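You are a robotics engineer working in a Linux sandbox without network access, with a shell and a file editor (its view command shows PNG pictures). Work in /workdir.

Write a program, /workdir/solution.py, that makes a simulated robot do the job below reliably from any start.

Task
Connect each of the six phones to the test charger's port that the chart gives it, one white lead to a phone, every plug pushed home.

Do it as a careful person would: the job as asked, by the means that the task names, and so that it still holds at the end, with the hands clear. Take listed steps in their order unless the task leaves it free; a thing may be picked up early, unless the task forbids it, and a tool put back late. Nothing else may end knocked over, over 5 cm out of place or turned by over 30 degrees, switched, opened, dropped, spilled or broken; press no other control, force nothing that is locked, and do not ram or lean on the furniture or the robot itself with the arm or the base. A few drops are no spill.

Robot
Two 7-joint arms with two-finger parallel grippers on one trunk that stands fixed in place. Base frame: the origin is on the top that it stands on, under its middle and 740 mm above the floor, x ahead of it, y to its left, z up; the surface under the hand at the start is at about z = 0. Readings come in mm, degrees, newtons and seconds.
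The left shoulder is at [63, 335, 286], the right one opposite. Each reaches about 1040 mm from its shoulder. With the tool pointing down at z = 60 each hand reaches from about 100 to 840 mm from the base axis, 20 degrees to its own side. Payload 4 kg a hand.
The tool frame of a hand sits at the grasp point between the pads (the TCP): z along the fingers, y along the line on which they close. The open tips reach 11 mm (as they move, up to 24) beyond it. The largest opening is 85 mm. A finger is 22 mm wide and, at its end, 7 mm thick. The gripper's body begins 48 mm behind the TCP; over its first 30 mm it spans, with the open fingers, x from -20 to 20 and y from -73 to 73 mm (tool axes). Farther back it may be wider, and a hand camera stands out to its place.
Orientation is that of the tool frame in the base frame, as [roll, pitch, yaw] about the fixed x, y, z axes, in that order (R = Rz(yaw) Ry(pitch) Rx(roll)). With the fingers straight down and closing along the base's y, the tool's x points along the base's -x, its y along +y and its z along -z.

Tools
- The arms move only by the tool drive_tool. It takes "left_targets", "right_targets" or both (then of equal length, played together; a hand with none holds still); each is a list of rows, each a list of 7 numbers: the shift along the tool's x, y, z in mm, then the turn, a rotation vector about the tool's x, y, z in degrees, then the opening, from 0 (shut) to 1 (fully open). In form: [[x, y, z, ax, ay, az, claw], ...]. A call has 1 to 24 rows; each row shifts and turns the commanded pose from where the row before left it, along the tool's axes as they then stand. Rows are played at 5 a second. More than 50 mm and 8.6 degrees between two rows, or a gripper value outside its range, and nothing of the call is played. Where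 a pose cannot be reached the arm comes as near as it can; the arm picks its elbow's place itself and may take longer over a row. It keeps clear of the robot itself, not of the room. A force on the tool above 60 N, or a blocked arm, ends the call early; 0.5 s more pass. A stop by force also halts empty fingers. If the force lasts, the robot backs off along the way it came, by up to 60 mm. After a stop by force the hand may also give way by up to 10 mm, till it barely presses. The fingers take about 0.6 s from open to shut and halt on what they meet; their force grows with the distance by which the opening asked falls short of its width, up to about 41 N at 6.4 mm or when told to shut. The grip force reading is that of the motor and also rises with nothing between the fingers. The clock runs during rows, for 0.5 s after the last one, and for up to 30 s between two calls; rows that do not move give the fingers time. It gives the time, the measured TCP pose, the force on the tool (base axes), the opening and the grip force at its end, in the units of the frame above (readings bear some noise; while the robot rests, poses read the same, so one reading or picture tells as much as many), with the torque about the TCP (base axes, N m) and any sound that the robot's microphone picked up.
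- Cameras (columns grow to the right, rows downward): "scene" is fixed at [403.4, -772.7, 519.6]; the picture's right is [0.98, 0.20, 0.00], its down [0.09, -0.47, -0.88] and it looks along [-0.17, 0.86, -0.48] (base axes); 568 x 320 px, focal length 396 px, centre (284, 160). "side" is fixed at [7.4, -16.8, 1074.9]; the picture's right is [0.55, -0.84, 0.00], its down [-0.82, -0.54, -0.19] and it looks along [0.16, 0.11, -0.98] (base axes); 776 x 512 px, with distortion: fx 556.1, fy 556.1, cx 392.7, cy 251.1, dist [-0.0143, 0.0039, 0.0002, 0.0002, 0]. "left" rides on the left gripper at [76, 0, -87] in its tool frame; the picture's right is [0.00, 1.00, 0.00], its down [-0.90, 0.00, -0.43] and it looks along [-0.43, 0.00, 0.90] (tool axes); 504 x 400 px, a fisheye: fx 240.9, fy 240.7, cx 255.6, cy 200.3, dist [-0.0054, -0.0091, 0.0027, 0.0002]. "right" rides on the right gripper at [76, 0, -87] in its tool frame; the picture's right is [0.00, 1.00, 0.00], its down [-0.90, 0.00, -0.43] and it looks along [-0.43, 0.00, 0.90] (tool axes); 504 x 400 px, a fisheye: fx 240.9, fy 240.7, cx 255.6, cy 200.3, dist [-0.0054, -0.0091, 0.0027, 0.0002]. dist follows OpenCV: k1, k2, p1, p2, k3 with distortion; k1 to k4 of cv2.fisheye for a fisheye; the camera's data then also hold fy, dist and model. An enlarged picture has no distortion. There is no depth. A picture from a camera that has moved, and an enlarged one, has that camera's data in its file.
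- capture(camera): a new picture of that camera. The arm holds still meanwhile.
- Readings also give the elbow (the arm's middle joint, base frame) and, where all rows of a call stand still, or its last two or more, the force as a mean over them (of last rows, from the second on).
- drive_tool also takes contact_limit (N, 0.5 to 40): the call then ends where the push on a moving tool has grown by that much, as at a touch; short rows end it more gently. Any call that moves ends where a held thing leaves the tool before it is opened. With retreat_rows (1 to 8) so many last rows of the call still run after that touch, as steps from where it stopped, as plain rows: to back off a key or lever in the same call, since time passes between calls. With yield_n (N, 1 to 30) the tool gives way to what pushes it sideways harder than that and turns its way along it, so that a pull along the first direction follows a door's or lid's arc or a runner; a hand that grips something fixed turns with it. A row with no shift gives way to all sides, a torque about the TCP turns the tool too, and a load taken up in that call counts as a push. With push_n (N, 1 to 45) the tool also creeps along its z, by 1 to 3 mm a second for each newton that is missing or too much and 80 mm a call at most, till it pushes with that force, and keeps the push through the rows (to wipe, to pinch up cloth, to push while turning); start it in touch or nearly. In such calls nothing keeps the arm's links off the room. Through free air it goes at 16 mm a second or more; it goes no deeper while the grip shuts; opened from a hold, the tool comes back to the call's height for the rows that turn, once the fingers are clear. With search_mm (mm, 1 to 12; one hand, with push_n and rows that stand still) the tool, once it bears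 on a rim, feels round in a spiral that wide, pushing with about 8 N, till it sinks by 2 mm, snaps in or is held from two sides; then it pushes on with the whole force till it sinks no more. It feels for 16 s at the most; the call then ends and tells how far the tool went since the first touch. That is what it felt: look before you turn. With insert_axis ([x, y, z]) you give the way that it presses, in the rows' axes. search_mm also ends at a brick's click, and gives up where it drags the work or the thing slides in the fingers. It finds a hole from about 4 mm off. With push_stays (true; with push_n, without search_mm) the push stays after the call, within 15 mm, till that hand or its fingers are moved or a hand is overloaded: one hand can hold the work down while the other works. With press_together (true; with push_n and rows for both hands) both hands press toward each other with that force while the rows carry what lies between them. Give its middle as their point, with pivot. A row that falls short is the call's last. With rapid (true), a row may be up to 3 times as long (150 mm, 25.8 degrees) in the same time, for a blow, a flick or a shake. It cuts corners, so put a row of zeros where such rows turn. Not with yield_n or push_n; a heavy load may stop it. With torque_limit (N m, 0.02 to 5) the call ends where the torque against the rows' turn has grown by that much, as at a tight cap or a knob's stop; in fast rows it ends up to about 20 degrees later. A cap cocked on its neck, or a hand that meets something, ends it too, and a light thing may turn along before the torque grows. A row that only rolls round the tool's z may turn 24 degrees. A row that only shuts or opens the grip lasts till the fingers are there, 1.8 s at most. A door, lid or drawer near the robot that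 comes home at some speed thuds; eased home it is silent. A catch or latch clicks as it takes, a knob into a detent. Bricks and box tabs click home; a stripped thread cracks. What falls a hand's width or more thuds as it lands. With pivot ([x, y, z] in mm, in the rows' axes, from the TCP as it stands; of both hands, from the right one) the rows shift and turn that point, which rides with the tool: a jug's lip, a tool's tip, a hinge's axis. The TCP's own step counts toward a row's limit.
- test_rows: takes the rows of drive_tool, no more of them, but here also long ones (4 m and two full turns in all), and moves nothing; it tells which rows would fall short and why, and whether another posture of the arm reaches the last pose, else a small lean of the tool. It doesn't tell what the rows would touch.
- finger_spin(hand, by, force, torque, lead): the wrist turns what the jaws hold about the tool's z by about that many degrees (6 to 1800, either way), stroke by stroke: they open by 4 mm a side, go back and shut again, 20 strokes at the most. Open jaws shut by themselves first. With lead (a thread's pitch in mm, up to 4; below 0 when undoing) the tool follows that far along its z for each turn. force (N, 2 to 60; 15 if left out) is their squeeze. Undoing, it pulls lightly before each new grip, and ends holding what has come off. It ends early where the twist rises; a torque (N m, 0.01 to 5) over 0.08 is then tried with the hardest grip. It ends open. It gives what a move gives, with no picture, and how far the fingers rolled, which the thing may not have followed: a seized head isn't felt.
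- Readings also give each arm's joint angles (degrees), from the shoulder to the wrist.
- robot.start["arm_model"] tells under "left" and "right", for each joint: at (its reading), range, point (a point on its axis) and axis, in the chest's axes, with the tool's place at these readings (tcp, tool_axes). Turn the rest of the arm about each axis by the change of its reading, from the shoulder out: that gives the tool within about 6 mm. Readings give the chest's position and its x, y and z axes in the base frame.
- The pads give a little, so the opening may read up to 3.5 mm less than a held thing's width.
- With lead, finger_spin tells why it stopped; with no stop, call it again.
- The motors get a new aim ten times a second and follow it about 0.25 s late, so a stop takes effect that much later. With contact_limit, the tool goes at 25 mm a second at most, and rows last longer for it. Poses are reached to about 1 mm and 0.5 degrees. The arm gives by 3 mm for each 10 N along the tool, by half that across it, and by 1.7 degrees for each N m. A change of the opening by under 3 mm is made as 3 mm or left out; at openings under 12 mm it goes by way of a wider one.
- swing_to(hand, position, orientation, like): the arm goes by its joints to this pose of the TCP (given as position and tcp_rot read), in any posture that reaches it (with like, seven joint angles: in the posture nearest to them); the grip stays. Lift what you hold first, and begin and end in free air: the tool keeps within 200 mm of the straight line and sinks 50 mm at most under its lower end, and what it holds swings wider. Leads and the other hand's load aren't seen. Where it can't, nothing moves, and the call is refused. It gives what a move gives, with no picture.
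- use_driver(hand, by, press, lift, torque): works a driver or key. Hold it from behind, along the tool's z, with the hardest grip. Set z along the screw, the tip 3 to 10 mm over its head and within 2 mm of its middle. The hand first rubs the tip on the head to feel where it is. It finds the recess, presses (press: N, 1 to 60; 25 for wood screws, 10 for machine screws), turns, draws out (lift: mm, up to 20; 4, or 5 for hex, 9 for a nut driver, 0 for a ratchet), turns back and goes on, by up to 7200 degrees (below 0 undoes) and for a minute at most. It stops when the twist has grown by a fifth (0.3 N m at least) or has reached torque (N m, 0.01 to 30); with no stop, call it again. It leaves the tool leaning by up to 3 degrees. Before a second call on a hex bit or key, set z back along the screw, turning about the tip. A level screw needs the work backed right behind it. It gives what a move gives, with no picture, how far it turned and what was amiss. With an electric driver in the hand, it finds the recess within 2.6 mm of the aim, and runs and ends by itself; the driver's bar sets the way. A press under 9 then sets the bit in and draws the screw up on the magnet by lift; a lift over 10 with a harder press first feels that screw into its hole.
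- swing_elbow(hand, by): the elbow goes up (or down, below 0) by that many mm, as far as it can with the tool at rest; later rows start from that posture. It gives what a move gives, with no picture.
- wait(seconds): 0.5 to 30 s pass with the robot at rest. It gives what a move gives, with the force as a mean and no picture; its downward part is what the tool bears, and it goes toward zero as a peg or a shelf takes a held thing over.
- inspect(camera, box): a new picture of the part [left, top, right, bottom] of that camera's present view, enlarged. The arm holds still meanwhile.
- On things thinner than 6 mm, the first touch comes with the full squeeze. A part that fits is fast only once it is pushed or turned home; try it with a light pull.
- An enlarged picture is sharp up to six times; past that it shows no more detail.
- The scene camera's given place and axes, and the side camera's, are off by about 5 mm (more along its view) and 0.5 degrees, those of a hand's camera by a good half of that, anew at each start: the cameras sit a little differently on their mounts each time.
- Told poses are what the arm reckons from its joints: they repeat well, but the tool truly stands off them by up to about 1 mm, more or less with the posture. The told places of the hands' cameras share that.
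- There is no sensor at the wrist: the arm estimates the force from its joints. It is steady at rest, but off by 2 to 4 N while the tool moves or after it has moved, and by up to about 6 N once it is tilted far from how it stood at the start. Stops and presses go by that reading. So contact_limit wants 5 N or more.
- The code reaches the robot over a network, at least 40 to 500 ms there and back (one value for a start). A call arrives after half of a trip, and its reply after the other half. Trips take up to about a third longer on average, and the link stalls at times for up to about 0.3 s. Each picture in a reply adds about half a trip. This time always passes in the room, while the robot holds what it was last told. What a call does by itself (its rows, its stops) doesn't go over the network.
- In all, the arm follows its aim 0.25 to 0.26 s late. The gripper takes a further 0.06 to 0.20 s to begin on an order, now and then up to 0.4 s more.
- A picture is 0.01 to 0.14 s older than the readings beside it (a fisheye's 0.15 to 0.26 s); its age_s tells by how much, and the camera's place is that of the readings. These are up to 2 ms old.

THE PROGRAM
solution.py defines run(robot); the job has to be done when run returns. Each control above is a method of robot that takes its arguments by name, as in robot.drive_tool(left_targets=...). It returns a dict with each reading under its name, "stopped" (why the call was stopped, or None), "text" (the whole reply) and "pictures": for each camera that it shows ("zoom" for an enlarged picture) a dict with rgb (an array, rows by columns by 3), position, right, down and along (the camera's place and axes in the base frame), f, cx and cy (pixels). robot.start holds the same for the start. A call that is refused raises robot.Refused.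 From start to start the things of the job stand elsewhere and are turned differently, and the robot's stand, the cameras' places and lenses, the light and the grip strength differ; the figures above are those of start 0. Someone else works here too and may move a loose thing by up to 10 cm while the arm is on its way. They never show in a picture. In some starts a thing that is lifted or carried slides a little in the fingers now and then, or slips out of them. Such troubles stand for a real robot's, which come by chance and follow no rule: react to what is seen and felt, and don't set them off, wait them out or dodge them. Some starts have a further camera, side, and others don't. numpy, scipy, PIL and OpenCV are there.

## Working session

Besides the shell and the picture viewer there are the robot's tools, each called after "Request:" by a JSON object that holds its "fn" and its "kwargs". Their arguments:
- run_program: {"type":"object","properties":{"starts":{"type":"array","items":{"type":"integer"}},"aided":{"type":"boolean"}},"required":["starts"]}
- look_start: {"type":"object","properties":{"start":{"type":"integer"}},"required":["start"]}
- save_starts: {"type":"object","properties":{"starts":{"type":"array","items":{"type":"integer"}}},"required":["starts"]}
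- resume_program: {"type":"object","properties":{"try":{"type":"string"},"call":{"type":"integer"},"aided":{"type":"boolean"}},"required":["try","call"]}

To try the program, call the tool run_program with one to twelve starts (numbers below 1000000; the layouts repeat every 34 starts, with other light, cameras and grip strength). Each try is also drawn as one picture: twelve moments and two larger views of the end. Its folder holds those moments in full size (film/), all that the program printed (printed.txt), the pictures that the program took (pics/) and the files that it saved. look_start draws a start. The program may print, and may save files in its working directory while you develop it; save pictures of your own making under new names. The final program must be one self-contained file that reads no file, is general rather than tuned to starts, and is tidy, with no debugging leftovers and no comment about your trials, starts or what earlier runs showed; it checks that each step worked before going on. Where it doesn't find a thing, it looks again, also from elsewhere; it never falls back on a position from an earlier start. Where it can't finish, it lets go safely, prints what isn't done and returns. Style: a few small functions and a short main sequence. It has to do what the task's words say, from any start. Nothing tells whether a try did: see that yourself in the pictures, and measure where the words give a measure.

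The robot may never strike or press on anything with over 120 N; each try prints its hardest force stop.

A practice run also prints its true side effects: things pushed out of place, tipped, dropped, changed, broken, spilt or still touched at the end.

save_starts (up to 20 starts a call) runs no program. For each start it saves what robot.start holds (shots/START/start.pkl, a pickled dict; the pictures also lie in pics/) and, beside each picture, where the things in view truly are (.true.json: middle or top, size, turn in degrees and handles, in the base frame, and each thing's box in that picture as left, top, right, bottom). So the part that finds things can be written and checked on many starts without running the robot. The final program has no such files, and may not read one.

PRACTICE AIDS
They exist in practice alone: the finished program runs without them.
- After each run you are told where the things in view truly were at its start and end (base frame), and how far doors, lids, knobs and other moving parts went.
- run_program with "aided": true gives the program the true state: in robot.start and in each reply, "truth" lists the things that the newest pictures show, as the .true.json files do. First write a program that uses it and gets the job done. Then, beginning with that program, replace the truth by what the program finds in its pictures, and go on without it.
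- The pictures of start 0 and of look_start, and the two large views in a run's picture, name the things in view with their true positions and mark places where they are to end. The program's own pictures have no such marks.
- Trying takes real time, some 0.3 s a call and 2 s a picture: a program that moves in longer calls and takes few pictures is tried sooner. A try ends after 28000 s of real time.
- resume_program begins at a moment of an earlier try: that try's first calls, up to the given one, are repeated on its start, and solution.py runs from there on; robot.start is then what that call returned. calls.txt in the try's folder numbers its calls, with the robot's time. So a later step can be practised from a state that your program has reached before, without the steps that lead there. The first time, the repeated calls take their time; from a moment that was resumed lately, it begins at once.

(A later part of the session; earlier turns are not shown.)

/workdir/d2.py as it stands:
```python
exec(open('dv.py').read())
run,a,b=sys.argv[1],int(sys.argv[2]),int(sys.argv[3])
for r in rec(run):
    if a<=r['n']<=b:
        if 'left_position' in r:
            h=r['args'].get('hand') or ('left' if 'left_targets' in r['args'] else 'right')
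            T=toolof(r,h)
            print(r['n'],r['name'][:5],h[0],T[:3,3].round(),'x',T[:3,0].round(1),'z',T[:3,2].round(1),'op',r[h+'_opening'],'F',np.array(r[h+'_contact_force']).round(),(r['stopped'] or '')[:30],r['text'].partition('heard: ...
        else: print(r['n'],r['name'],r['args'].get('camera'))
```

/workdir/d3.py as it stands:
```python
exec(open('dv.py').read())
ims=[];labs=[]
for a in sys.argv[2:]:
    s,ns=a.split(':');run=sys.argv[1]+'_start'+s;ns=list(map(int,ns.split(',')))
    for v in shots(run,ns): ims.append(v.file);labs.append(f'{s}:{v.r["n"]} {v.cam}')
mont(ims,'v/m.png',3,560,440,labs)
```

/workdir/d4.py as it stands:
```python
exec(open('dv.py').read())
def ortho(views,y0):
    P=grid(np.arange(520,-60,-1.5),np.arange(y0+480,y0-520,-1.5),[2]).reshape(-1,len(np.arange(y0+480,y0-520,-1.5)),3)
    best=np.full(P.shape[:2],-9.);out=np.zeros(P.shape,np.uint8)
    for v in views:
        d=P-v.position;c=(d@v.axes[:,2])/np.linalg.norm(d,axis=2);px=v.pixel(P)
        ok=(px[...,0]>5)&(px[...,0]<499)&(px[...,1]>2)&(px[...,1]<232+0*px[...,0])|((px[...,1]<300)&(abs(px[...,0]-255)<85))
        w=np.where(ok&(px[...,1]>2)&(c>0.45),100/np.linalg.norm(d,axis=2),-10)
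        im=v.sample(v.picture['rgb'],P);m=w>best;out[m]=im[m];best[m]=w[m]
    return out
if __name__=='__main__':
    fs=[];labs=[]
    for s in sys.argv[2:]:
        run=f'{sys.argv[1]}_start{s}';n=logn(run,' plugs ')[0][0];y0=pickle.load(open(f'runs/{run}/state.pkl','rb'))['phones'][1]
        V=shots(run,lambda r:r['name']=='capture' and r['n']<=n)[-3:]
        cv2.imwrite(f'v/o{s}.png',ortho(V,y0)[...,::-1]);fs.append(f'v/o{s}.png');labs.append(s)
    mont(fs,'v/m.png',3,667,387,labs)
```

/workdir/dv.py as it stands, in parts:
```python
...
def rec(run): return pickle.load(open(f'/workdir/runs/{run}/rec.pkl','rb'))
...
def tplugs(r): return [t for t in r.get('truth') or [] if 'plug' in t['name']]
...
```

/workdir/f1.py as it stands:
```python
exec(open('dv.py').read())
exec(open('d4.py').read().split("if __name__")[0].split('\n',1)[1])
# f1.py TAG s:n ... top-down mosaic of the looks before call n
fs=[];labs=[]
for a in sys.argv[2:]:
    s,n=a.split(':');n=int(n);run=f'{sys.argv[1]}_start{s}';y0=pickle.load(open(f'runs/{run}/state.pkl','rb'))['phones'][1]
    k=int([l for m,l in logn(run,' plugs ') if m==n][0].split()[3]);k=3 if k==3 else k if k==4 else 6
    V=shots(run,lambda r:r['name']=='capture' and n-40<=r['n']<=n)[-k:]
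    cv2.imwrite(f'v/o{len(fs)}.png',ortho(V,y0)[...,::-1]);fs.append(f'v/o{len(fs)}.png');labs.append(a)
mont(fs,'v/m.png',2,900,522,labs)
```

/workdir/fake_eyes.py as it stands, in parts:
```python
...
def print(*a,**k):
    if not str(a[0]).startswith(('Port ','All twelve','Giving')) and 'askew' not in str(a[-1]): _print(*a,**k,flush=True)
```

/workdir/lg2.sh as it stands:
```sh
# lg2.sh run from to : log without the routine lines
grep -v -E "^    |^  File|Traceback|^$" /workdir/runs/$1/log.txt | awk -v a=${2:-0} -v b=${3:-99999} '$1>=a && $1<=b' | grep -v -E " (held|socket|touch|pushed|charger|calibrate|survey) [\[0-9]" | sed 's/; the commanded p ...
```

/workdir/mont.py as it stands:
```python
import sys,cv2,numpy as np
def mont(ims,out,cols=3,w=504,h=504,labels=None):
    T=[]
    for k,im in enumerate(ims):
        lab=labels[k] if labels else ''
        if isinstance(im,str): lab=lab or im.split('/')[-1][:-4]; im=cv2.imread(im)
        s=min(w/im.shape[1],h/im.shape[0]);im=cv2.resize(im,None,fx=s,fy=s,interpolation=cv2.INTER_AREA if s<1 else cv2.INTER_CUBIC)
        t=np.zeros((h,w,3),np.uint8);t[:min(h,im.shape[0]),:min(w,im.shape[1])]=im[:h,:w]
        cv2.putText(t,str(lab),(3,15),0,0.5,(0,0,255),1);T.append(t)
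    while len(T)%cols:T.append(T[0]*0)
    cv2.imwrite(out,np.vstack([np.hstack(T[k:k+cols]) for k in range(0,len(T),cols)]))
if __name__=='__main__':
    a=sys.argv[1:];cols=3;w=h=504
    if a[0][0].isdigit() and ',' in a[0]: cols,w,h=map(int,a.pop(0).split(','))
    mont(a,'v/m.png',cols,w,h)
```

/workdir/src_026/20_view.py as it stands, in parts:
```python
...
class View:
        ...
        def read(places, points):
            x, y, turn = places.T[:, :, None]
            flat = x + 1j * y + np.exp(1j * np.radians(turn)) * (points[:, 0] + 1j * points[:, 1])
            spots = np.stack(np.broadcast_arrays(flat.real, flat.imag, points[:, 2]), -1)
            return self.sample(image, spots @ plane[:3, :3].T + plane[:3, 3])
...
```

View /workdir/v/m.png

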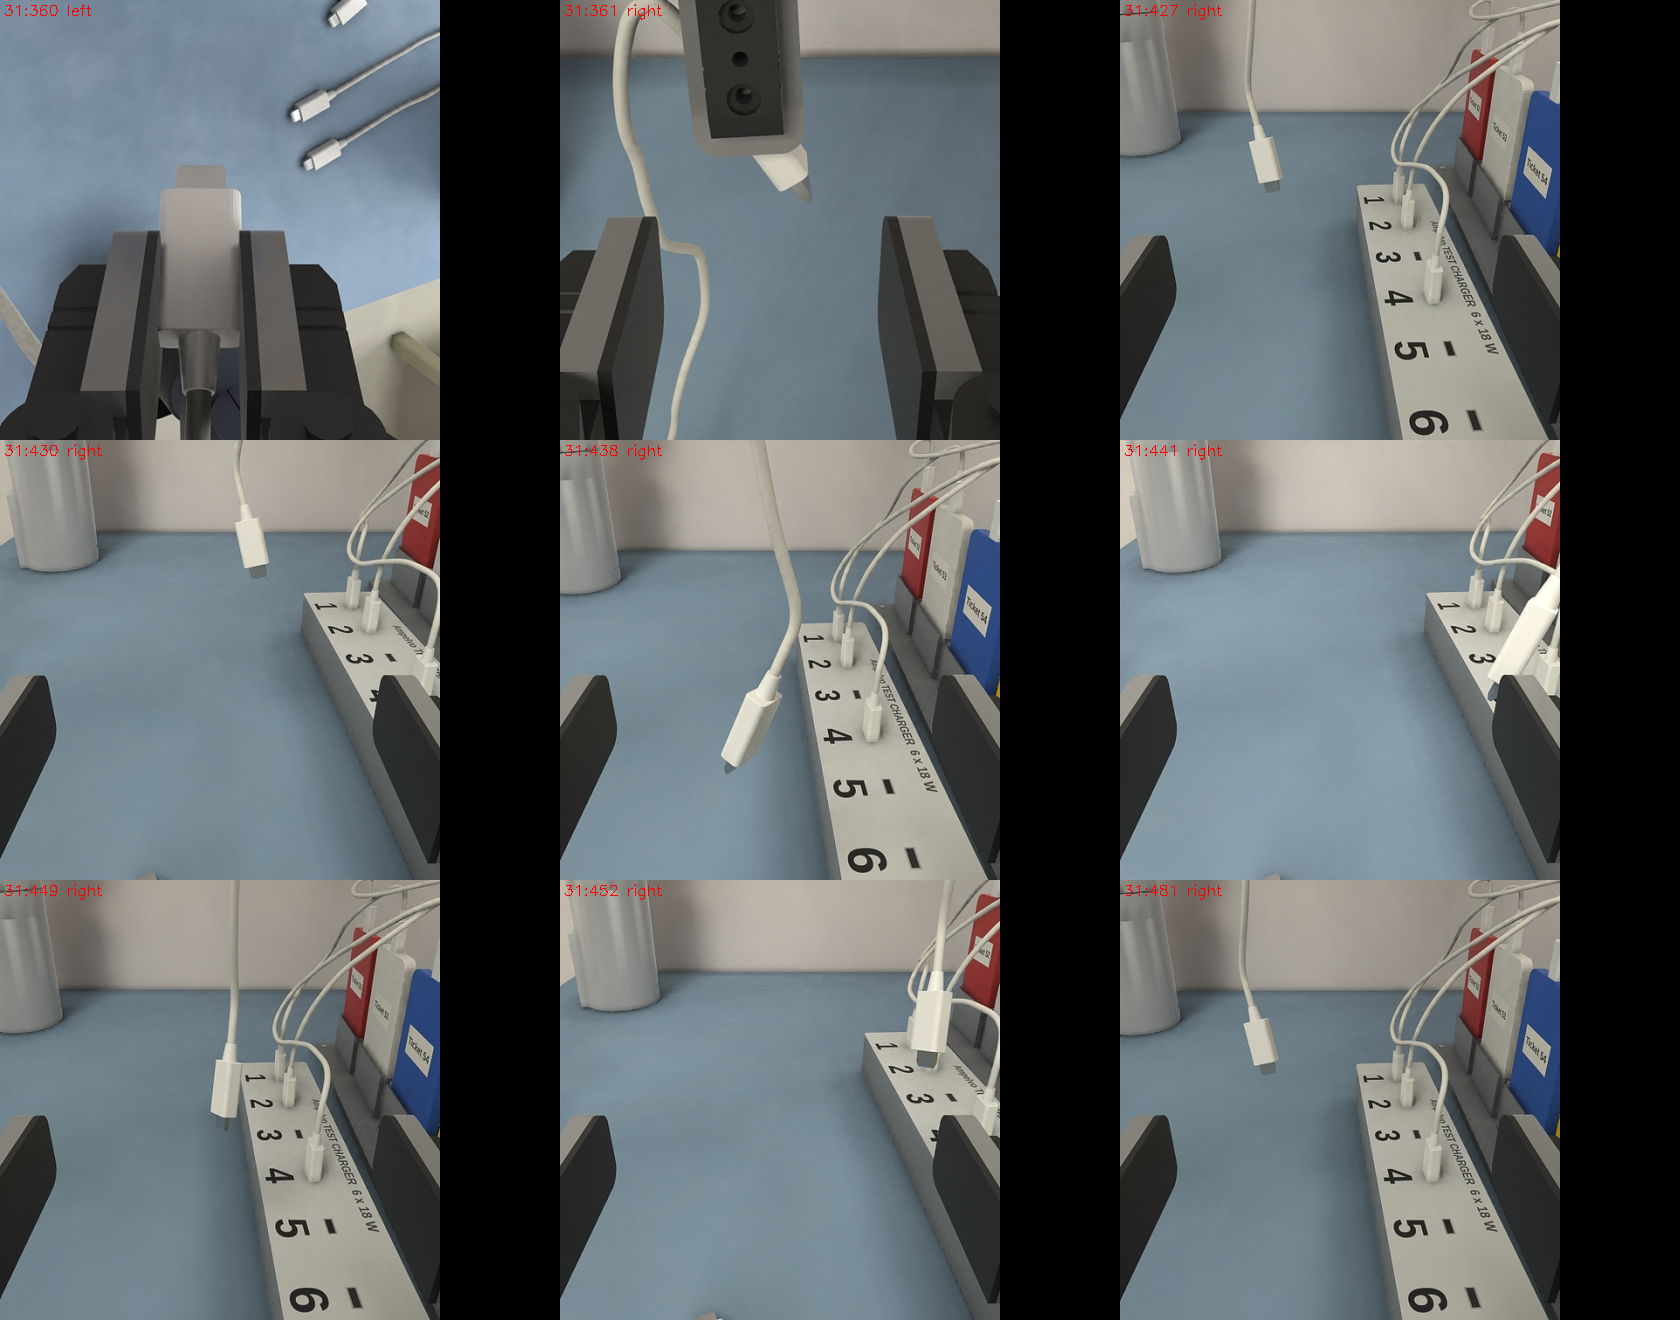

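```bash
cd /workdir && cat src/20_view.py; cat dv.py; cat src/15_pose.py
```

```text
# ---------------------------------------------------------------- pictures

class View:
    """A hand camera's picture, sampled at points of the base frame."""

    def __init__(self, picture, camera):
        self.picture, self.position, self.axes = picture, camera[:3, 3], camera[:3, :3]
        self.colour = np.log(picture["rgb"].astype(np.float32) + 8)
        self.soft, self.grey = cv2.GaussianBlur(self.colour, (0, 0), 1), self.colour.mean(2)
        self.white = self.colour[..., 0] - self.colour[..., 2] + 0.3 * self.grey  # as against the blue table

    def pixel(self, points):
        picture = self.picture
        x, y, z = np.moveaxis((points - self.position) @ self.axes, -1, 0)
        if picture.get("model") == "fisheye":
            radius = np.hypot(x, y) + 1e-9
            angle = np.arctan2(radius, z)
            scale = angle * np.polyval([*picture["dist"][::-1], 1], angle ** 2) / radius
        else:
            scale = 1 / np.maximum(z, 1e-3)
        return np.stack([picture["cx"] + picture["f"] * x * scale,
                         picture["cy"] + picture.get("fy", picture["f"]) * y * scale], -1)

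    def sample(self, image, points):
        """The image's values at a two-dimensional array of points."""
        return cv2.remap(image, self.pixel(points).astype(np.float32), None, cv2.INTER_LINEAR,
                         borderMode=cv2.BORDER_REPLICATE)

    def reader(self, image, plane=np.eye(4)):
        """A function that reads the image at a thing's points, for many places (x, y, turn) of it on a plane."""
        def read(places, points):
            x, y, turn = places.T[:, :, None]
            flat = x + 1j * y + np.exp(1j * np.radians(turn)) * (points[:, 0] + 1j * points[:, 1])
            spots = np.stack(np.broadcast_arrays(flat.real, flat.imag, points[:, 2]), -1)
            return self.sample(image, spots @ plane[:3, :3].T + plane[:3, 3])
        return read


def in_parts(score, trials):
    return np.concatenate([score(part) for part in np.array_split(trials, len(trials) // 4000 + 1)])


def best_fit(score, guess, spans, counts):
    """The parameters near a guess that score highest, by ever finer grids, and their score."""
    guess, spans, counts = (np.array(value, float) for value in (guess, spans, counts))
    for _ in range(4):
        trials = guess + grid(*(np.linspace(-span, span, 2 * int(count) + 1) for span, count in zip(spans, counts)))
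        scores = in_parts(score, trials)
        guess, spans, counts = trials[scores.argmax()], spans / np.maximum(counts, 1), np.minimum(counts, 3)
    return guess, scores.max()


def contrast(first, second, enough=0.5):
    return np.minimum(np.linalg.norm(first - second, axis=-1), enough).mean(1)


def find_phones(view):
    """The place of the row of phones, how well it fits, and the phones' colours from left to right."""
    read = view.reader(view.colour)

    def score(places):
        face = lambda across, height: read(places, grid([-4.5], PHONES + across, [height + 1.5]))
        middle = face(0, 125)
        edges = sum(contrast(middle, face(*spot)) for spot in ((38, 125), (-38, 125), (0, 158), (0, 84), (0, 101)))
        flaws = sum(contrast(middle, face(*spot)) for spot in ((27, 125), (-27, 125), (15, 138), (0, 70), (0, 50)))
        return edges - flaws

    place, fit = best_fit(score, [450, 200, 0], [90, 300, 6], [18, 75, 2])
    return place, fit, np.median(read(place[None], grid([-4.5], PHONES, range(114, 136, 3))).reshape(6, -1, 3), 1)


def find_chart(view, phones):
    """How well the chart behind the phones fits, and its colours from port 1 on."""
    read = view.reader(view.colour)

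    def row(places, across, height):
        return read(places, grid([0.62 * height], COLUMNS + across, [154 + height]))

    def score(places):
        middle, paper = row(places, 0, 0), np.maximum(row(places, 21, 0), row(places, -21, 0))
        words = np.mean([paper - row(places, across, -30) for across in (-12, -4, 4, 12)], (0, 3))
        flaws = sum(contrast(middle, row(places, *spot)) for spot in ((8, 13), (-8, 13), (8, -13), (-8, -13)))
        return 2 * contrast(middle, paper) + 2 * np.minimum(words.min(1), 0.2) - flaws - contrast(paper, row(places, 0, -50))

    place, fit = best_fit(score, phones + [135, 0, 0], [50, 110, 9], [12, 28, 5])
    return fit, np.median([row(place[None], across, height)[0] for across in (-5, 5) for height in (-10, 0, 10)], 0)


def find_charger(view, guess):
    """The place of the charger's row of ports, and how well it fits."""
    read = view.reader(view.grey)

    def score(places):
        def darker(ahead, across):
            return np.minimum(light - read(places, grid(ahead, across, [CHARGER_TOP])), 0.4).mean(1)

        blank = read(places, grid([-28, 0, 14], np.r_[PORTS + 21, -126], [CHARGER_TOP]))
        light = blank.mean(1, keepdims=True)
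        return (darker([0], PORTS) + darker([-22], PORTS) + darker([-39], PORTS) + darker([37], PORTS)
                + darker([-15, 15], [-141, 141]) - 4 * blank.std(1))

    return best_fit(score, guess, [70, 100, 21], [23, 25, 10])


def pair_up(chart, phones):
    """For each port, the number from the left of the phone that has its colour."""
    chart, phones = (colours - colours.mean(0) for colours in (chart, phones))
    return linear_sum_assignment(((chart[:, None] - phones) ** 2).sum(2))[1]


def camera_error(view, tool):
    """How far a hand's camera stands off its told place (tool axes), from the light strips on its open fingers."""
    grey, length = cv2.GaussianBlur(np.exp(view.grey), (0, 0), 0.7), np.arange(-22, 0, 3)

    def score(errors):
        def level(across, along):
            points = grid([11], np.r_[across, np.negative(across)], along) - errors[:, None]
            return view.sample(grey, points @ tool[:3, :3].T + tool[:3, 3]).mean(1)

        return sum(np.maximum(edge, 0) ** 0.5 for step in (0.4, 1.2) for edge in (
            level([44.5 + step], length) - level([44.5 - step], length),
            level([49.5 - step], length) - level([49.5 + step], length),
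            level([46, 47, 48], [-25 + 2 * step]) - level([46, 47, 48], [-25 - 2 * step]))) / level([44, 47, 50], length) ** 0.5

    return best_fit(score, [0, 0, 0], [8, 7, 10], [12, 10, 10])


def pattern(first, last, half_width):
    """Points round a white thing that lies on the table along x, and the brightness expected at them."""
    points = grid(np.arange(first, last + 1, 2), np.arange(-11, 12, 2), [0])
    shape = np.clip((half_width(points[:, 0]) - abs(points[:, 1])) / 2 + 0.5, 0, 1)
    return points, unit(shape - shape.mean())


PLUG = pattern(-31, 27, lambda x: np.select([x > end for end in (19, 12, -12, -19)], [-1, 4.33, 6.5, 2.7], 1.75))
CORD = pattern(-15, 15, lambda x: 1.75)


def find_lying(view, thing, *ranges):
    """Plugs or pieces of cord on the table within ranges of x and y, as rows of x, y and turn; the clearest first."""
    read, (points, shape) = view.reader(view.white, shift(z=4)), thing

    def score(places):
        seen = read(places, points)
        return seen @ shape / np.sqrt(seen.var(1) * len(shape) + 0.3)

    xs, ys = (np.arange(low, high, 2) for low, high in ranges)
    image = read(grid(xs, [0], [0]), grid([0], ys, [0]))
    blobs = cv2.GaussianBlur(image, (0, 0), 2) - cv2.GaussianBlur(image, (0, 0), 6)
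    peaks = np.flatnonzero((blobs == cv2.dilate(blobs, np.ones((13, 13)))) & (blobs > 0.06))
    spots = grid(xs, ys, [90])[peaks[np.argsort(-blobs.flat[peaks])][:36]]
    spans, found = [8, 8, 180 if thing is PLUG else 85], []
    for place, fit in sorted((best_fit(score, spot, spans, [3, 3, 15]) for spot in spots), key=lambda best: -best[1]):
        if fit > 0.77 and all(np.linalg.norm(place[:2] - other[:2]) > 10 for other in found):
            found.append(place)
    return found


def find_socket(view, socket, span):
    """The pose of the socket near a guess, and how well it fits: a dark slot in a lighter rim."""
    read = view.reader(cv2.GaussianBlur(view.grey, (0, 0), 1), socket)
    length, ends = np.linspace(-3.6, 3.6, 5), [-0.7, 0.7]

    def score(places):
        level = lambda across, along: read(places, grid(across, along, [0])).mean(1)
        sides = [level([sign * 2.05], length) - level([sign * 1.2], length) for sign in (-1, 1)]
        sides += [level(ends, [sign * 5.0]) - level(ends, [sign * 4.1]) for sign in (-1, 1)]
        return np.mean(sides, 0) + np.min(sides, 0)

    (x, y, _), fit = best_fit(score, [0, 0, 0], [span, span, 0], [4 * span, 4 * span, 0])
    return socket @ shift(x, y), fit


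def plug_edges(eyes):
    """For eyes in a plug's frame: points on its edges, the way out across each, and how many of their faces show."""
    across = unit(np.cross(eyes, [0, 0, 1]))[:, None] * [[1], [-1]]
    lines = [np.sign(across) * [2.2, 4.7, 0] + 1.8 * across + [0, 0, z] for z in range(-11, 12, 3)]
    lines += [radius * across + [0, 0, z] for z, radius in ((-16, 2.6), (-18.5, 2.3), (-22, 1.75))]
    points, outs, faces = [*lines], [across] * len(lines), [np.ones((len(eyes), 2 * len(lines)))]
    rim = np.vstack([grid([-4, 4], [-4, -1.5, 1.5, 4], [0]), grid([-1.5, 1.5], [-6.5, 6.5], [0]),
                     grid([-3.5, 3.5], [-6, 6], [0])])
    sides = unit(np.sign(rim) * (abs(rim) > [3, 5, 0]))
    for end in np.array([[0, 0, -1], [0, 0, 1]]):
        rays = eyes[:, None] - rim - 12 * end
        out = unit(np.cross(rays, np.cross(sides, end)))
        points.append(eyes[:, None] - rays)
        outs.append(out * np.sign((out * (sides + end)).sum(2, keepdims=True)))
        faces.append(1 * (rays @ end > 0) + ((rays * sides).sum(2) > 0))
    return np.hstack(points), np.hstack(outs), np.hstack(faces)


def plug_fit(view, places, axes, step):
    """How well a picture shows a plug's edges, give or take a step, for many poses of it."""
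    points, outs, faces = plug_edges(((view.position - places)[:, None] @ axes)[:, 0])
    inner, outer = (view.sample(view.soft, places[:, None] + (points + side * outs) @ axes.swapaxes(1, 2))
                    for side in (-step, step))
    whiter = np.tanh((inner - outer) @ [11, 1, -9]) * (faces == 1)
    strength = np.tanh(5 * np.linalg.norm(inner - outer, axis=2)) * (faces > 0)
    return (whiter.sum(1) / (faces == 1).sum(1) + strength.sum(1) / (faces > 0).sum(1)) / 2


def locate_plug(views, frame, spans, twist=0, count=8000, held=True):
    """The offsets of a plug in the air from a frame (see `moved`), within spans, and how well they fit."""
    def score(offsets):
        places = offsets[:, :3] @ frame[:3, :3].T + frame[:3, 3]
        axes = frame[:3, :3] @ Rotation.from_euler("XYZ", offsets[:, 3:], degrees=True).as_matrix()
        slip = abs(offsets) @ [0, 0, 0.02, 0, 0.004, 0]  # a held plug has most likely stayed as it was taken
        return np.mean([plug_fit(view, places, axes, step) for view in views], 0) - held * slip

    random, middle = np.random.default_rng(0), np.array([0, 0, 0, 0, 0, twist])
    trials = random.uniform(middle - spans, middle + spans, (count, 6))
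    for step, kept in zip(np.geomspace(2.5, 0.35, 12), np.geomspace(200, 10, 12).astype(int)):
        fits = in_parts(score, trials)
        best = np.argsort(-fits)[:kept]
        first, second, third = trials[random.choice(best, (3, 1000))]
        stray = random.normal(size=(1000, 6)) * step * [0.4, 0.4, 0.4, 1.5, 1.5, 3]
        stray += (second - third) * random.uniform(0, 0.7, (1000, 1)) ** 2
        trials = np.vstack([trials[best], np.clip(first + stray, middle - spans, middle + spans)])
    return trials[0], fits.max()


def run_up(view, plug, ahead):
    """The way from a grip on a lying plug to where the table ahead of it is bare enough for the fingers to land."""
    runs, read = np.arange(0, 54 - ahead, 12), view.reader(view.white, shift(z=4))
    soles = [grid(np.arange(-12, 13, 2) + ahead + run, [-18, -15, -12, 12, 15, 18], [0]) for run in runs]
    seen = np.array([read(plug[None, :3], sole)[0] for sole in soles])
    clutter = np.percentile(abs(seen - np.median(seen)), 92, axis=1)
    return turn("Z", plug[2])[:3, 0] * runs[np.argmin(clutter + runs / 150)]


def find_held(view, tool, guess):
    """The pose in the tool of a plug that is held from behind, as deep as a guess; by the edges of its body and tip."""
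    read, depth = view.reader(view.soft, tool @ turn("X", 90)), guess[2, 3]

    def score(trials):
        places = np.c_[trials[:, 0], np.full(len(trials), depth), trials[:, 1]]

        def edge(out, along, across):
            inner, outer = (read(places, grid([out + side], [along], [-across, across])) for side in (-0.3, 0.3))
            return contrast(inner, outer, 0.3)

        flaws = np.sort([edge(4, along, 3) for along in np.arange(-9, 10)], 0)[-2:].sum(0)
        return (edge(1.2, 18.2, 3) - edge(1.2, 18.2, 5.2) + edge(4, 11.7, 3) + edge(4, 11.3, 5.2) + 2 * edge(4, -11.7, 3)
                - flaws - ((trials[:, 0] - guess[0, 3]) / 20) ** 2 - (trials[:, 1] / 40) ** 2)

    (x, lean), fit = best_fit(score, [0, 0], [9, 20], [45, 20])
    note("held", depth, x, -lean, fit)
    return shift(x, 0, depth) @ turn("Y", -lean)
import glob,pickle,time,sys,json
exec(''.join(open(f).read() for f in sorted(glob.glob('/workdir/src/*.py'))))
from lib0 import loadpic
np.set_printoptions(precision=2,suppress=True,linewidth=200)
def note(*a): print(*a)
def rec(run): return pickle.load(open(f'/workdir/runs/{run}/rec.pkl','rb'))
def toolof(r,h): return shift(*r[h+'_position'])@turn('xyz',*r[h+'_tcp_rot'])
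def camof(p):
    c=np.eye(4);c[:3]=np.column_stack([p[k] for k in('right','down','along','position')]);return c
def told(run):
    s=int(run.split('start')[1]);out={}
    st=pickle.load(open(f'/workdir/shots/{s}/start.pkl','rb')) if s<34 else None
    for h in(LEFT,RIGHT):
        if st: out[h]=np.linalg.solve(toolof(st,h),camof(st['pictures'][h]))
    return out
def mounts(run):
    try: return dict(zip((LEFT,RIGHT),pickle.load(open(f'/workdir/runs/{run}/state.pkl','rb'))['mounts']))
    except Exception: return told(run)
def shots(run,want=None):
    files=sorted((f[:-4] for f in glob.glob(f'/workdir/runs/{run}/pics/*.png') if '/000_' not in f),key=lambda f:int(f.split('/')[-1].split('_')[0]));out=[];last=None;M=mounts(run);k=-1
    for r in rec(run):
        if 'left_position' in r: last=r
        if r['name'] in('capture','inspect') and k+1<len(files):
            k+=1
            if last is None: continue
            h=r['args']['camera'];T={a:toolof(last,a) for a in(LEFT,RIGHT)}
            if want is not None and not(want(r) if callable(want) else r['n'] in want): continue
            p=loadpic(files[k]);v=View(p,T[h]@M[h] if h in T else camof(p));v.file=files[k]+'.png';v.cam=h;v.T=T;v.r=r;v.last=last;v.run=run;out.append(v)
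    return out
def draw(v,pts,col=(0,255,255),im=None):
    im=v.picture['rgb'][...,::-1].copy() if im is None else im
    for q in v.pixel(np.array(pts,float)): cv2.circle(im,tuple(int(round(x)) for x in q),2,col,-1)
    return im
def boxpts(F,w=6.5,t=4): return (grid([-t,t],[-w,w],[-12,12])@F[:3,:3].T+F[:3,3])
from mont import mont
def logn(run,word):
    return [(int(l.split()[0]),l.strip()) for l in open(f'/workdir/runs/{run}/log.txt') if word in l and l.split()[0].isdigit()]
def at(R,n): return next(r for r in R if r['n']==n)
def tplugs(r): return [t for t in r.get('truth') or [] if 'plug' in t['name']]
def tleads(r): return [t for t in r.get('truth') or [] if 'plug' not in t['name']]
def nearest(r,p): return min(tplugs(r),key=lambda t:np.linalg.norm(np.array(t['centre'])-p[:3]))


# ---------------------------------------------------------------- poses

def shift(x=0, y=0, z=0):
    matrix = np.eye(4)
    matrix[:3, 3] = x, y, z
    return matrix


def turn(axes, *angles):
    matrix = np.eye(4)
    matrix[:3, :3] = Rotation.from_euler(axes, angles if len(angles) > 1 else angles[0], degrees=True).as_matrix()
    return matrix


def pose(x, y, z, yaw, pitch=0):
    """A hand with its camera's side toward the bearing yaw, its fingers tilted from straight down toward that side."""
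    return shift(x, y, z) @ turn("ZYX", yaw, -pitch, 180)


def steps(start, goals, stride=40):
    """Poses in straight lines from start through the goals, near enough together for one row each."""
    path = []
    for goal in goals:
        way = goal[:3, 3] - start[:3, 3]
        twist = Rotation.from_matrix(start[:3, :3].T @ goal[:3, :3]).as_rotvec()
        count = int(np.ceil(max(np.linalg.norm(way) / stride, np.degrees(np.linalg.norm(twist)) / 7, 1e-3)))
        for part in np.arange(1, count + 1) / count:
            path.append(shift(*way * part) @ start)
            path[-1][:3, :3] = start[:3, :3] @ Rotation.from_rotvec(twist * part).as_matrix()
        start = goal
    return path


def grid(*ranges):
    return np.stack(np.meshgrid(*ranges, indexing="ij"), -1).reshape(-1, len(ranges)).astype(float)


def unit(vectors):
    return vectors / np.linalg.norm(vectors, axis=-1, keepdims=True)


def above(place, height):
    return shift(z=height) @ place


def moved(frame, offsets):
    """A frame shifted along its x, y and z, then tilted about its x and y, then twisted about its z."""
    return frame @ shift(*offsets[:3]) @ turn("XYZ", *offsets[3:])


def facing(plug, direction):
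    """Of a plug's two frames, the one whose x points more in a direction."""
    return plug if plug[:3, 0] @ direction > 0 else plug @ turn("Z", 180)
```

```bash
cd /workdir && bash lg2.sh 026_start13 0 470 330 | grep -E "plugs|pick|TROUBLE|!|drag|hanging"; cat > g2.py <<'E'
exec(open('dv.py').read())
# truth of plugs at captures
run=sys.argv[1]
for r in rec(run):
    if r['n'] in map(int,sys.argv[2:]):
        print(r['n'],[tuple(np.round(t['centre']).astype(int).tolist()) for t in tplugs(r)])
E
python3 d3.py 026 13:469,473,476,479,483,487
```

```text
 15 52 plugs 3 ([382.0 440.0 259.0] [415.0 432.0 258.0] [324.0 411.0 241.0] [288.0 431.0 239.0] [230.0 324.0 262.0] [189.0 330.0 262.0] [241.0 103.0 114.0] [203.0 86.0 115.0] [188.0 -21.0 54.0] [221.0 -47.0 54.0] [342.0 -3.0 82.0] [303.0 3.0 82.0])
 20 75 pick [324.3 410.6 241.1] ([321.6 409.8 241.1]) (250 left -12 0 0 0) [-0.00 -0.00 0.00]
 54 162 hanging at [3.3 -14.4 -6.5 -1.13 -0.08 27.4] 0.76
 70 181 ! heard: snap
 95 219 ! heard: snap
114 282 plugs 3 ([231.0 324.0 262.0] [189.0 330.0 262.0] [241.0 103.0 114.0] [203.0 86.0 115.0] [188.0 -22.0 54.0] [221.0 -47.0 54.0] [342.0 -3.0 82.0] [303.0 4.0 82.0])
118 300 pick [230.5 324.2 261.6] ([227.7 322.1 262.4]) (0 right 14 0 0 0) [-0.00 -0.00 0.00]
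141 351 hanging at [-9.7 -15.6 -6.8 0.42 -1.02 81.9] 0.83
149 364 hanging at [1.06 -4.6 -6.0 2.9 0.70 -77.1] 0.85
165 384 ! heard: snap
190 421 ! heard: snap
209 487 plugs 3 ([241.0 102.0 114.0] [203.0 86.0 114.0] [187.0 -22.0 54.0] [221.0 -47.0 54.0] [342.0 -3.0 82.0] [303.0 3.0 82.0])
213 498 pick [341.8 -3.1 81.6] ([342.5 -3.5 82.0]) (0 right 14 0 0 0) [0.00 0.00 0.00]
237 564 hanging at [1.7 -16.1 0.85 2.6 1.02 23.8] 0.83
252 582 ! heard: snap
278 620 ! heard: snap
297 684 plugs 3 ([240.0 120.0 154.0] [230.0 102.0 175.0] [188.0 -22.0 54.0] [221.0 -47.0 54.0])
301 709 pick [187.7 -21.8 54.0] ([187.6 -23.1 53.1]) (0 right 14 0 0 0) [0.00 0.00 0.00]
324 768 hanging at [-1.6 0.84 0.32 0.79 0.43 -13.6] 0.86
340 787 ! heard: snap
365 826 ! heard: snap
384 891 plugs 3 ([240.0 120.0 155.0] [230.0 102.0 175.0])
388 903 pick [240.3 120.3 154.9] ([239.5 118.7 154.0]) (0 right 14 0 0 0) [-10.8 5.3 0.00]
411 965 hanging at [-2.0 -5.6 0.95 0.31 -0.99 62.1] 0.83
419 978 hanging at [-2.3 -5.4 0.46 1.7 -1.7 62.3] 0.82
435 997 ! heard: snap
460 1039 ! heard: snap
```

```bash
cd /workdir && python3 f1.py 026 13:15 13:114 13:209 13:488
```

```text
(no output)
```

View /workdir/v/m.png

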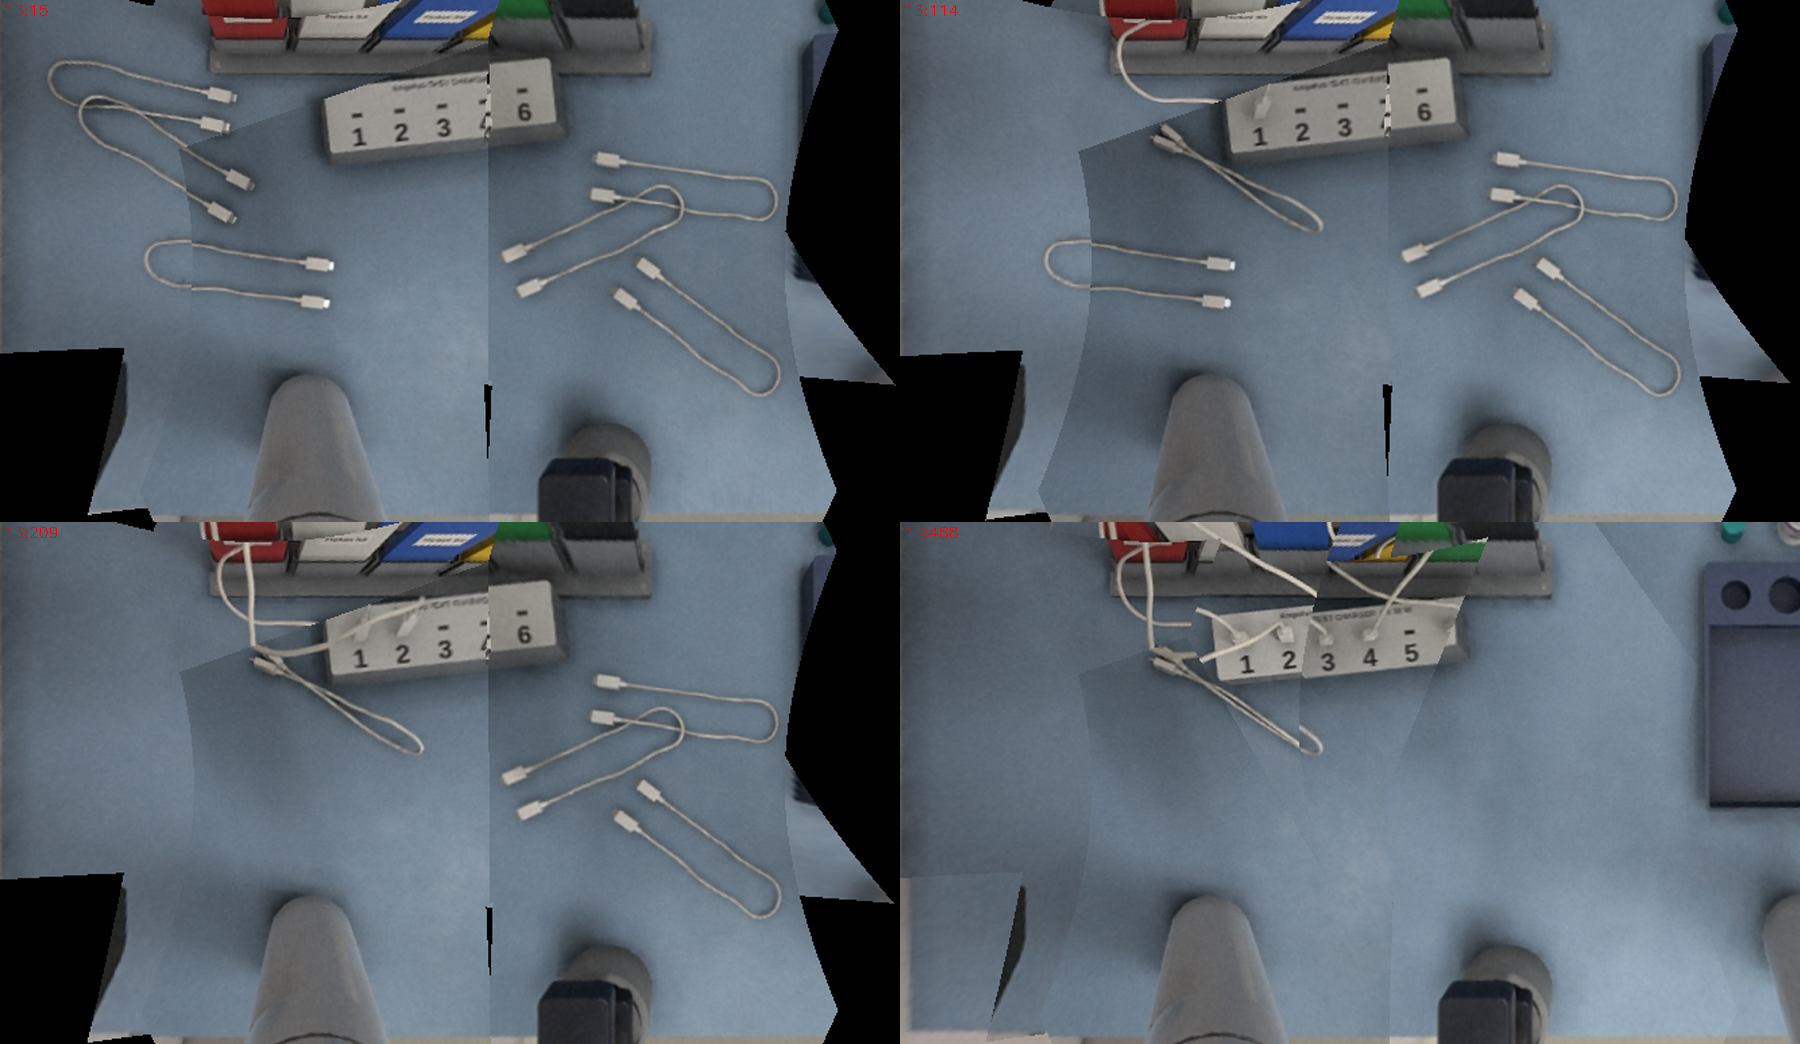

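```bash
cd /workdir && cat d4.py | head -30; bash lg2.sh 026_start19 180 800 300 | grep -E "plugs|pick|TROUBLE|!|drag|hanging|closed on"; python3 d2.py 026_start13 489 496;python3 d2.py 026_start13 520 528; python3 d2.py 026_start13 552 556
```

```text
exec(open('dv.py').read())
def ortho(views,y0):
    P=grid(np.arange(520,-60,-1.5),np.arange(y0+480,y0-520,-1.5),[2]).reshape(-1,len(np.arange(y0+480,y0-520,-1.5)),3)
    best=np.full(P.shape[:2],-9.);out=np.zeros(P.shape,np.uint8)
    for v in views:
        d=P-v.position;c=(d@v.axes[:,2])/np.linalg.norm(d,axis=2);px=v.pixel(P)
        ok=(px[...,0]>5)&(px[...,0]<499)&(px[...,1]>2)&(px[...,1]<232+0*px[...,0])|((px[...,1]<300)&(abs(px[...,0]-255)<85))
        w=np.where(ok&(px[...,1]>2)&(c>0.45),100/np.linalg.norm(d,axis=2),-10)
        im=v.sample(v.picture['rgb'],P);m=w>best;out[m]=im[m];best[m]=w[m]
    return out
if __name__=='__main__':
    fs=[];labs=[]
    for s in sys.argv[2:]:
        run=f'{sys.argv[1]}_start{s}';n=logn(run,' plugs ')[0][0];y0=pickle.load(open(f'runs/{run}/state.pkl','rb'))['phones'][1]
        V=shots(run,lambda r:r['name']=='capture' and r['n']<=n)[-3:]
        cv2.imwrite(f'v/o{s}.png',ortho(V,y0)[...,::-1]);fs.append(f'v/o{s}.png');labs.append(s)
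    mont(fs,'v/m.png',3,667,387,labs)
191 477 plugs 3 ([321.0 53.0 -5.0] [136.0 -97.0 249.0] [211.0 -90.0 105.0] [253.0 -91.0 76.0] [170.0 -167.0 112.0] [210.0 -162.0 114.0])
196 502 pick [320.6 53.2 -5.1] ([319.9 52.1 -6.4]) (250 left -12 0 0 0) [0.00 -0.00 -0.00]
201 511 TROUBLE 4 take_lead the left hand did not get the plug
222 589 plugs 6 ([320.0 49.0 -6.0] [130.0 -94.0 257.0] [211.0 -90.0 106.0] [253.0 -92.0 77.0] [170.0 -168.0 113.0] [209.0 -162.0 114.0] [395.0 -215.0 138.0] [390.0 -233.0 133.0])
226 605 pick [320.3 49.4 -6.0] ([317.4 48.3 -5.1]) (250 left -12 0 0 0) [0.00 -0.00 -0.00]
263 702 hanging at [-24.0 1.40 9.5 64.8 -17.3 31.4] 0.33
264 710 TROUBLE 4 catch_second_plug the hanging plug was not seen
274 729 hanging at [-24.8 4.3 9.7 69.3 -15.0 31.5] 0.34
275 738 TROUBLE 4 catch_second_plug the hanging plug was not seen
285 760 hanging at [-25.0 10.8 9.8 55.0 -22.8 26.8] 0.35
286 768 TROUBLE 4 catch_second_plug the hanging plug was not seen
317 837 hanging at [15.0 -14.9 1.42 -0.49 -3.0 51.2] 0.82
325 850 hanging at [-4.0 -19.2 -3.1 -0.98 -0.25 2.2] 0.79
340 869 ! heard: snap
368 912 TROUBLE 4 plug_charger the plug did not go home
383 927 ! heard: snap
401 990 plugs 3 ([211.0 -90.0 105.0] [252.0 -91.0 76.0] [171.0 -168.0 113.0] [210.0 -162.0 114.0])
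405 1001 pick [252.5 -90.9 76.2] ([255.1 -89.0 74.0]) (0 right 14 0 0 0) [0.00 0.00 0.00]
427 1056 hanging at [17.4 -20.8 4.7 0.48 2.5 -71.1] 0.83
435 1070 hanging at [28.1 9.0 6.4 -0.78 -0.43 -10.1] 0.87
451 1097 ! heard: snap
477 1138 ! heard: snap
495 1200 plugs 3 ([242.0 -116.0 102.0] [170.0 -168.0 113.0])
499 1212 pick [242.4 -116.0 101.6] ([243.9 -117.8 101.6]) (0 right 14 0 0 0) [-0.00 0.00 0.00]
523 1276 hanging at [6.2 -19.0 3.0 2.4 1.04 40.9] 0.84
531 1288 hanging at [-0.13 -18.5 -0.64 3.7 1.8 5.5] 0.82
547 1309 ! heard: snap
575 1354 ! heard: snap
596 1429 plugs 4 ([396.0 -215.0 138.0] [390.0 -233.0 133.0])
600 1444 pick [390.0 -233.5 133.1] () (0 right 14 0 0 0)
601 1449 TROUBLE 5 take_lead it no longer lies there
617 1501 plugs 4 ([395.0 -215.0 138.0] [390.0 -233.0 133.0])
621 1515 pick [395.3 -215.3 137.6] () (0 right 14 0 0 0)
622 1520 TROUBLE 5 take_lead it no longer lies there
644 1596 plugs 6 ([395.0 -215.0 138.0] [390.0 -234.0 133.0])
645 1617 TROUBLE 5 take_lead the left arm has no way to [ 432. -371. 167.]
667 1694 plugs 6 ([396.0 -215.0 138.0] [390.0 -233.0 134.0])
672 1714 pick [389.8 -233.1 133.6] () (0 right 14 0 0 0)
673 1719 TROUBLE 5 take_lead it no longer lies there
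695 1800 plugs 6 ([395.0 -216.0 138.0] [390.0 -234.0 133.0])
701 1838 pick [398.1 187.9 124.0] () (960.00 right 0 180.00 -20.00 0.00)
702 1840 TROUBLE 5 take_lead it no longer lies there
725 1922 plugs 6 ([396.0 -216.0 138.0])
730 1941 pick [395.5 -215.6 138.4] () (0 right 14 0 0 0)
731 1947 TROUBLE 5 take_lead it no longer lies there
753 2027 plugs 6 ([395.0 -216.0 138.0] [390.0 -234.0 133.0])
758 2055 pick [466.0 -350.9 126.3] ([451.7 -330.4 123.8]) (1075.00 left 0 180.00 -35.00 -35.00) [-0.00 0.00 0.00]
761 2061 closed on cord [1.9]
761 2061 drag ([301.7 -230.4 123.8] (0 right 14 0 0 0))
774 2102 plugs 3 ([289.0 -129.0 100.0] [382.0 -164.0 46.0])
778 2114 pick [289.2 -128.9 100.2] ([290.6 -131.4 99.8]) (0 right 14 0 0 0) [-0.00 0.00 0.00]
489 swing l [461. 296. 508.] x [ 0.6 -0.7  0.3] z [ 0.6  0.2 -0.7] op 85.1 F [-1.  0. -2.]  
490 swing l [520. 335. 520.] x [0.7 0.  0.7] z [ 0.7 -0.  -0.7] op 85.1 F [ 0.  1. -2.]  
491 drive r [ 420. -335.  420.] x [0.9 0.  0.3] z [ 0.3  0.  -0.9] op 34.5 F [ 0.  1. -2.]  
492 swing r [224.   8. 264.] x [-0.8  0.6 -0.2] z [ 0.3  0.  -1. ] op 34.5 F [ 0. -1. -2.]  
493 swing r [266. 230. 166.] x [-0.5 -0.7 -0.6] z [ 0.3  0.5 -0.8] op 34.5 F [-0. -2. -1.]  
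494 drive r [264. 232.  86.] x [-0.5 -0.7 -0.6] z [ 0.3  0.5 -0.8] op 34.5 F [ 0. -1.  0.]  
495 capture right
496 drive r [266. 230. 167.] x [-0.5 -0.7 -0.6] z [ 0.3  0.5 -0.8] op 34.5 F [-1.  2. -3.]  
520 swing l [461. 295. 508.] x [ 0.6 -0.7  0.3] z [ 0.7  0.2 -0.7] op 84.9 F [ 0.  1. -2.]  
521 swing l [521. 335. 521.] x [0.7 0.  0.7] z [ 0.7  0.  -0.7] op 84.9 F [ 1.  0. -1.]  
522 drive r [ 420. -335.  420.] x [ 0.9 -0.   0.3] z [ 0.3  0.  -0.9] op 34.5 F [-1. -0. -1.]  
523 swing r [ 370. -229.  463.] x [-0.3  0.9 -0.3] z [ 0.5 -0.1 -0.9] op 34.5 F [-0. -2. -2.]  
524 swing r [344. 340. 167.] x [-0.9 -0.4 -0.3] z [ 0.3  0.1 -0.9] op 34.5 F [-0. -3. -3.]  
525 drive r [343. 338.  86.] x [-0.9 -0.4 -0.3] z [ 0.3  0.1 -0.9] op 34.5 F [3. 1. 0.]  
526 capture right
527 drive r [342. 338.  57.] x [-0.9 -0.4 -0.4] z [ 0.3  0.2 -0.9] op 34.5 F [ 1.  1. 16.]  
528 drive r [343. 338.  56.] x [-0.8 -0.4 -0.4] z [ 0.3  0.1 -0.9] op 34.0 F [ 2. -2. -1.] stopped in row 5 (right hand): 
552 capture left
553 drive l [300. 325. 260.] x [ 0.  -0.9 -0.4] z [-0.   0.4 -0.9] op 34.5 F [ 2. -0. -2.]  
554 swing l [301. 522. 488.] x [ 1.   0.1 -0.2] z [-0.3  0.2 -0.9] op 34.5 F [ 2. -0. -1.]  
555 swing l [443. 486. 176.] x [ 0.5  0.7 -0.6] z [-0.3 -0.5 -0.8] op 34.5 F [1. 0. 4.] stopped (left hand): the arm w 
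556 wait r [ 420. -335.  420.] x [ 0.9 -0.   0.3] z [ 0.3  0.  -0.9] op 85.1 F [ 1.  2. -0.]  
```

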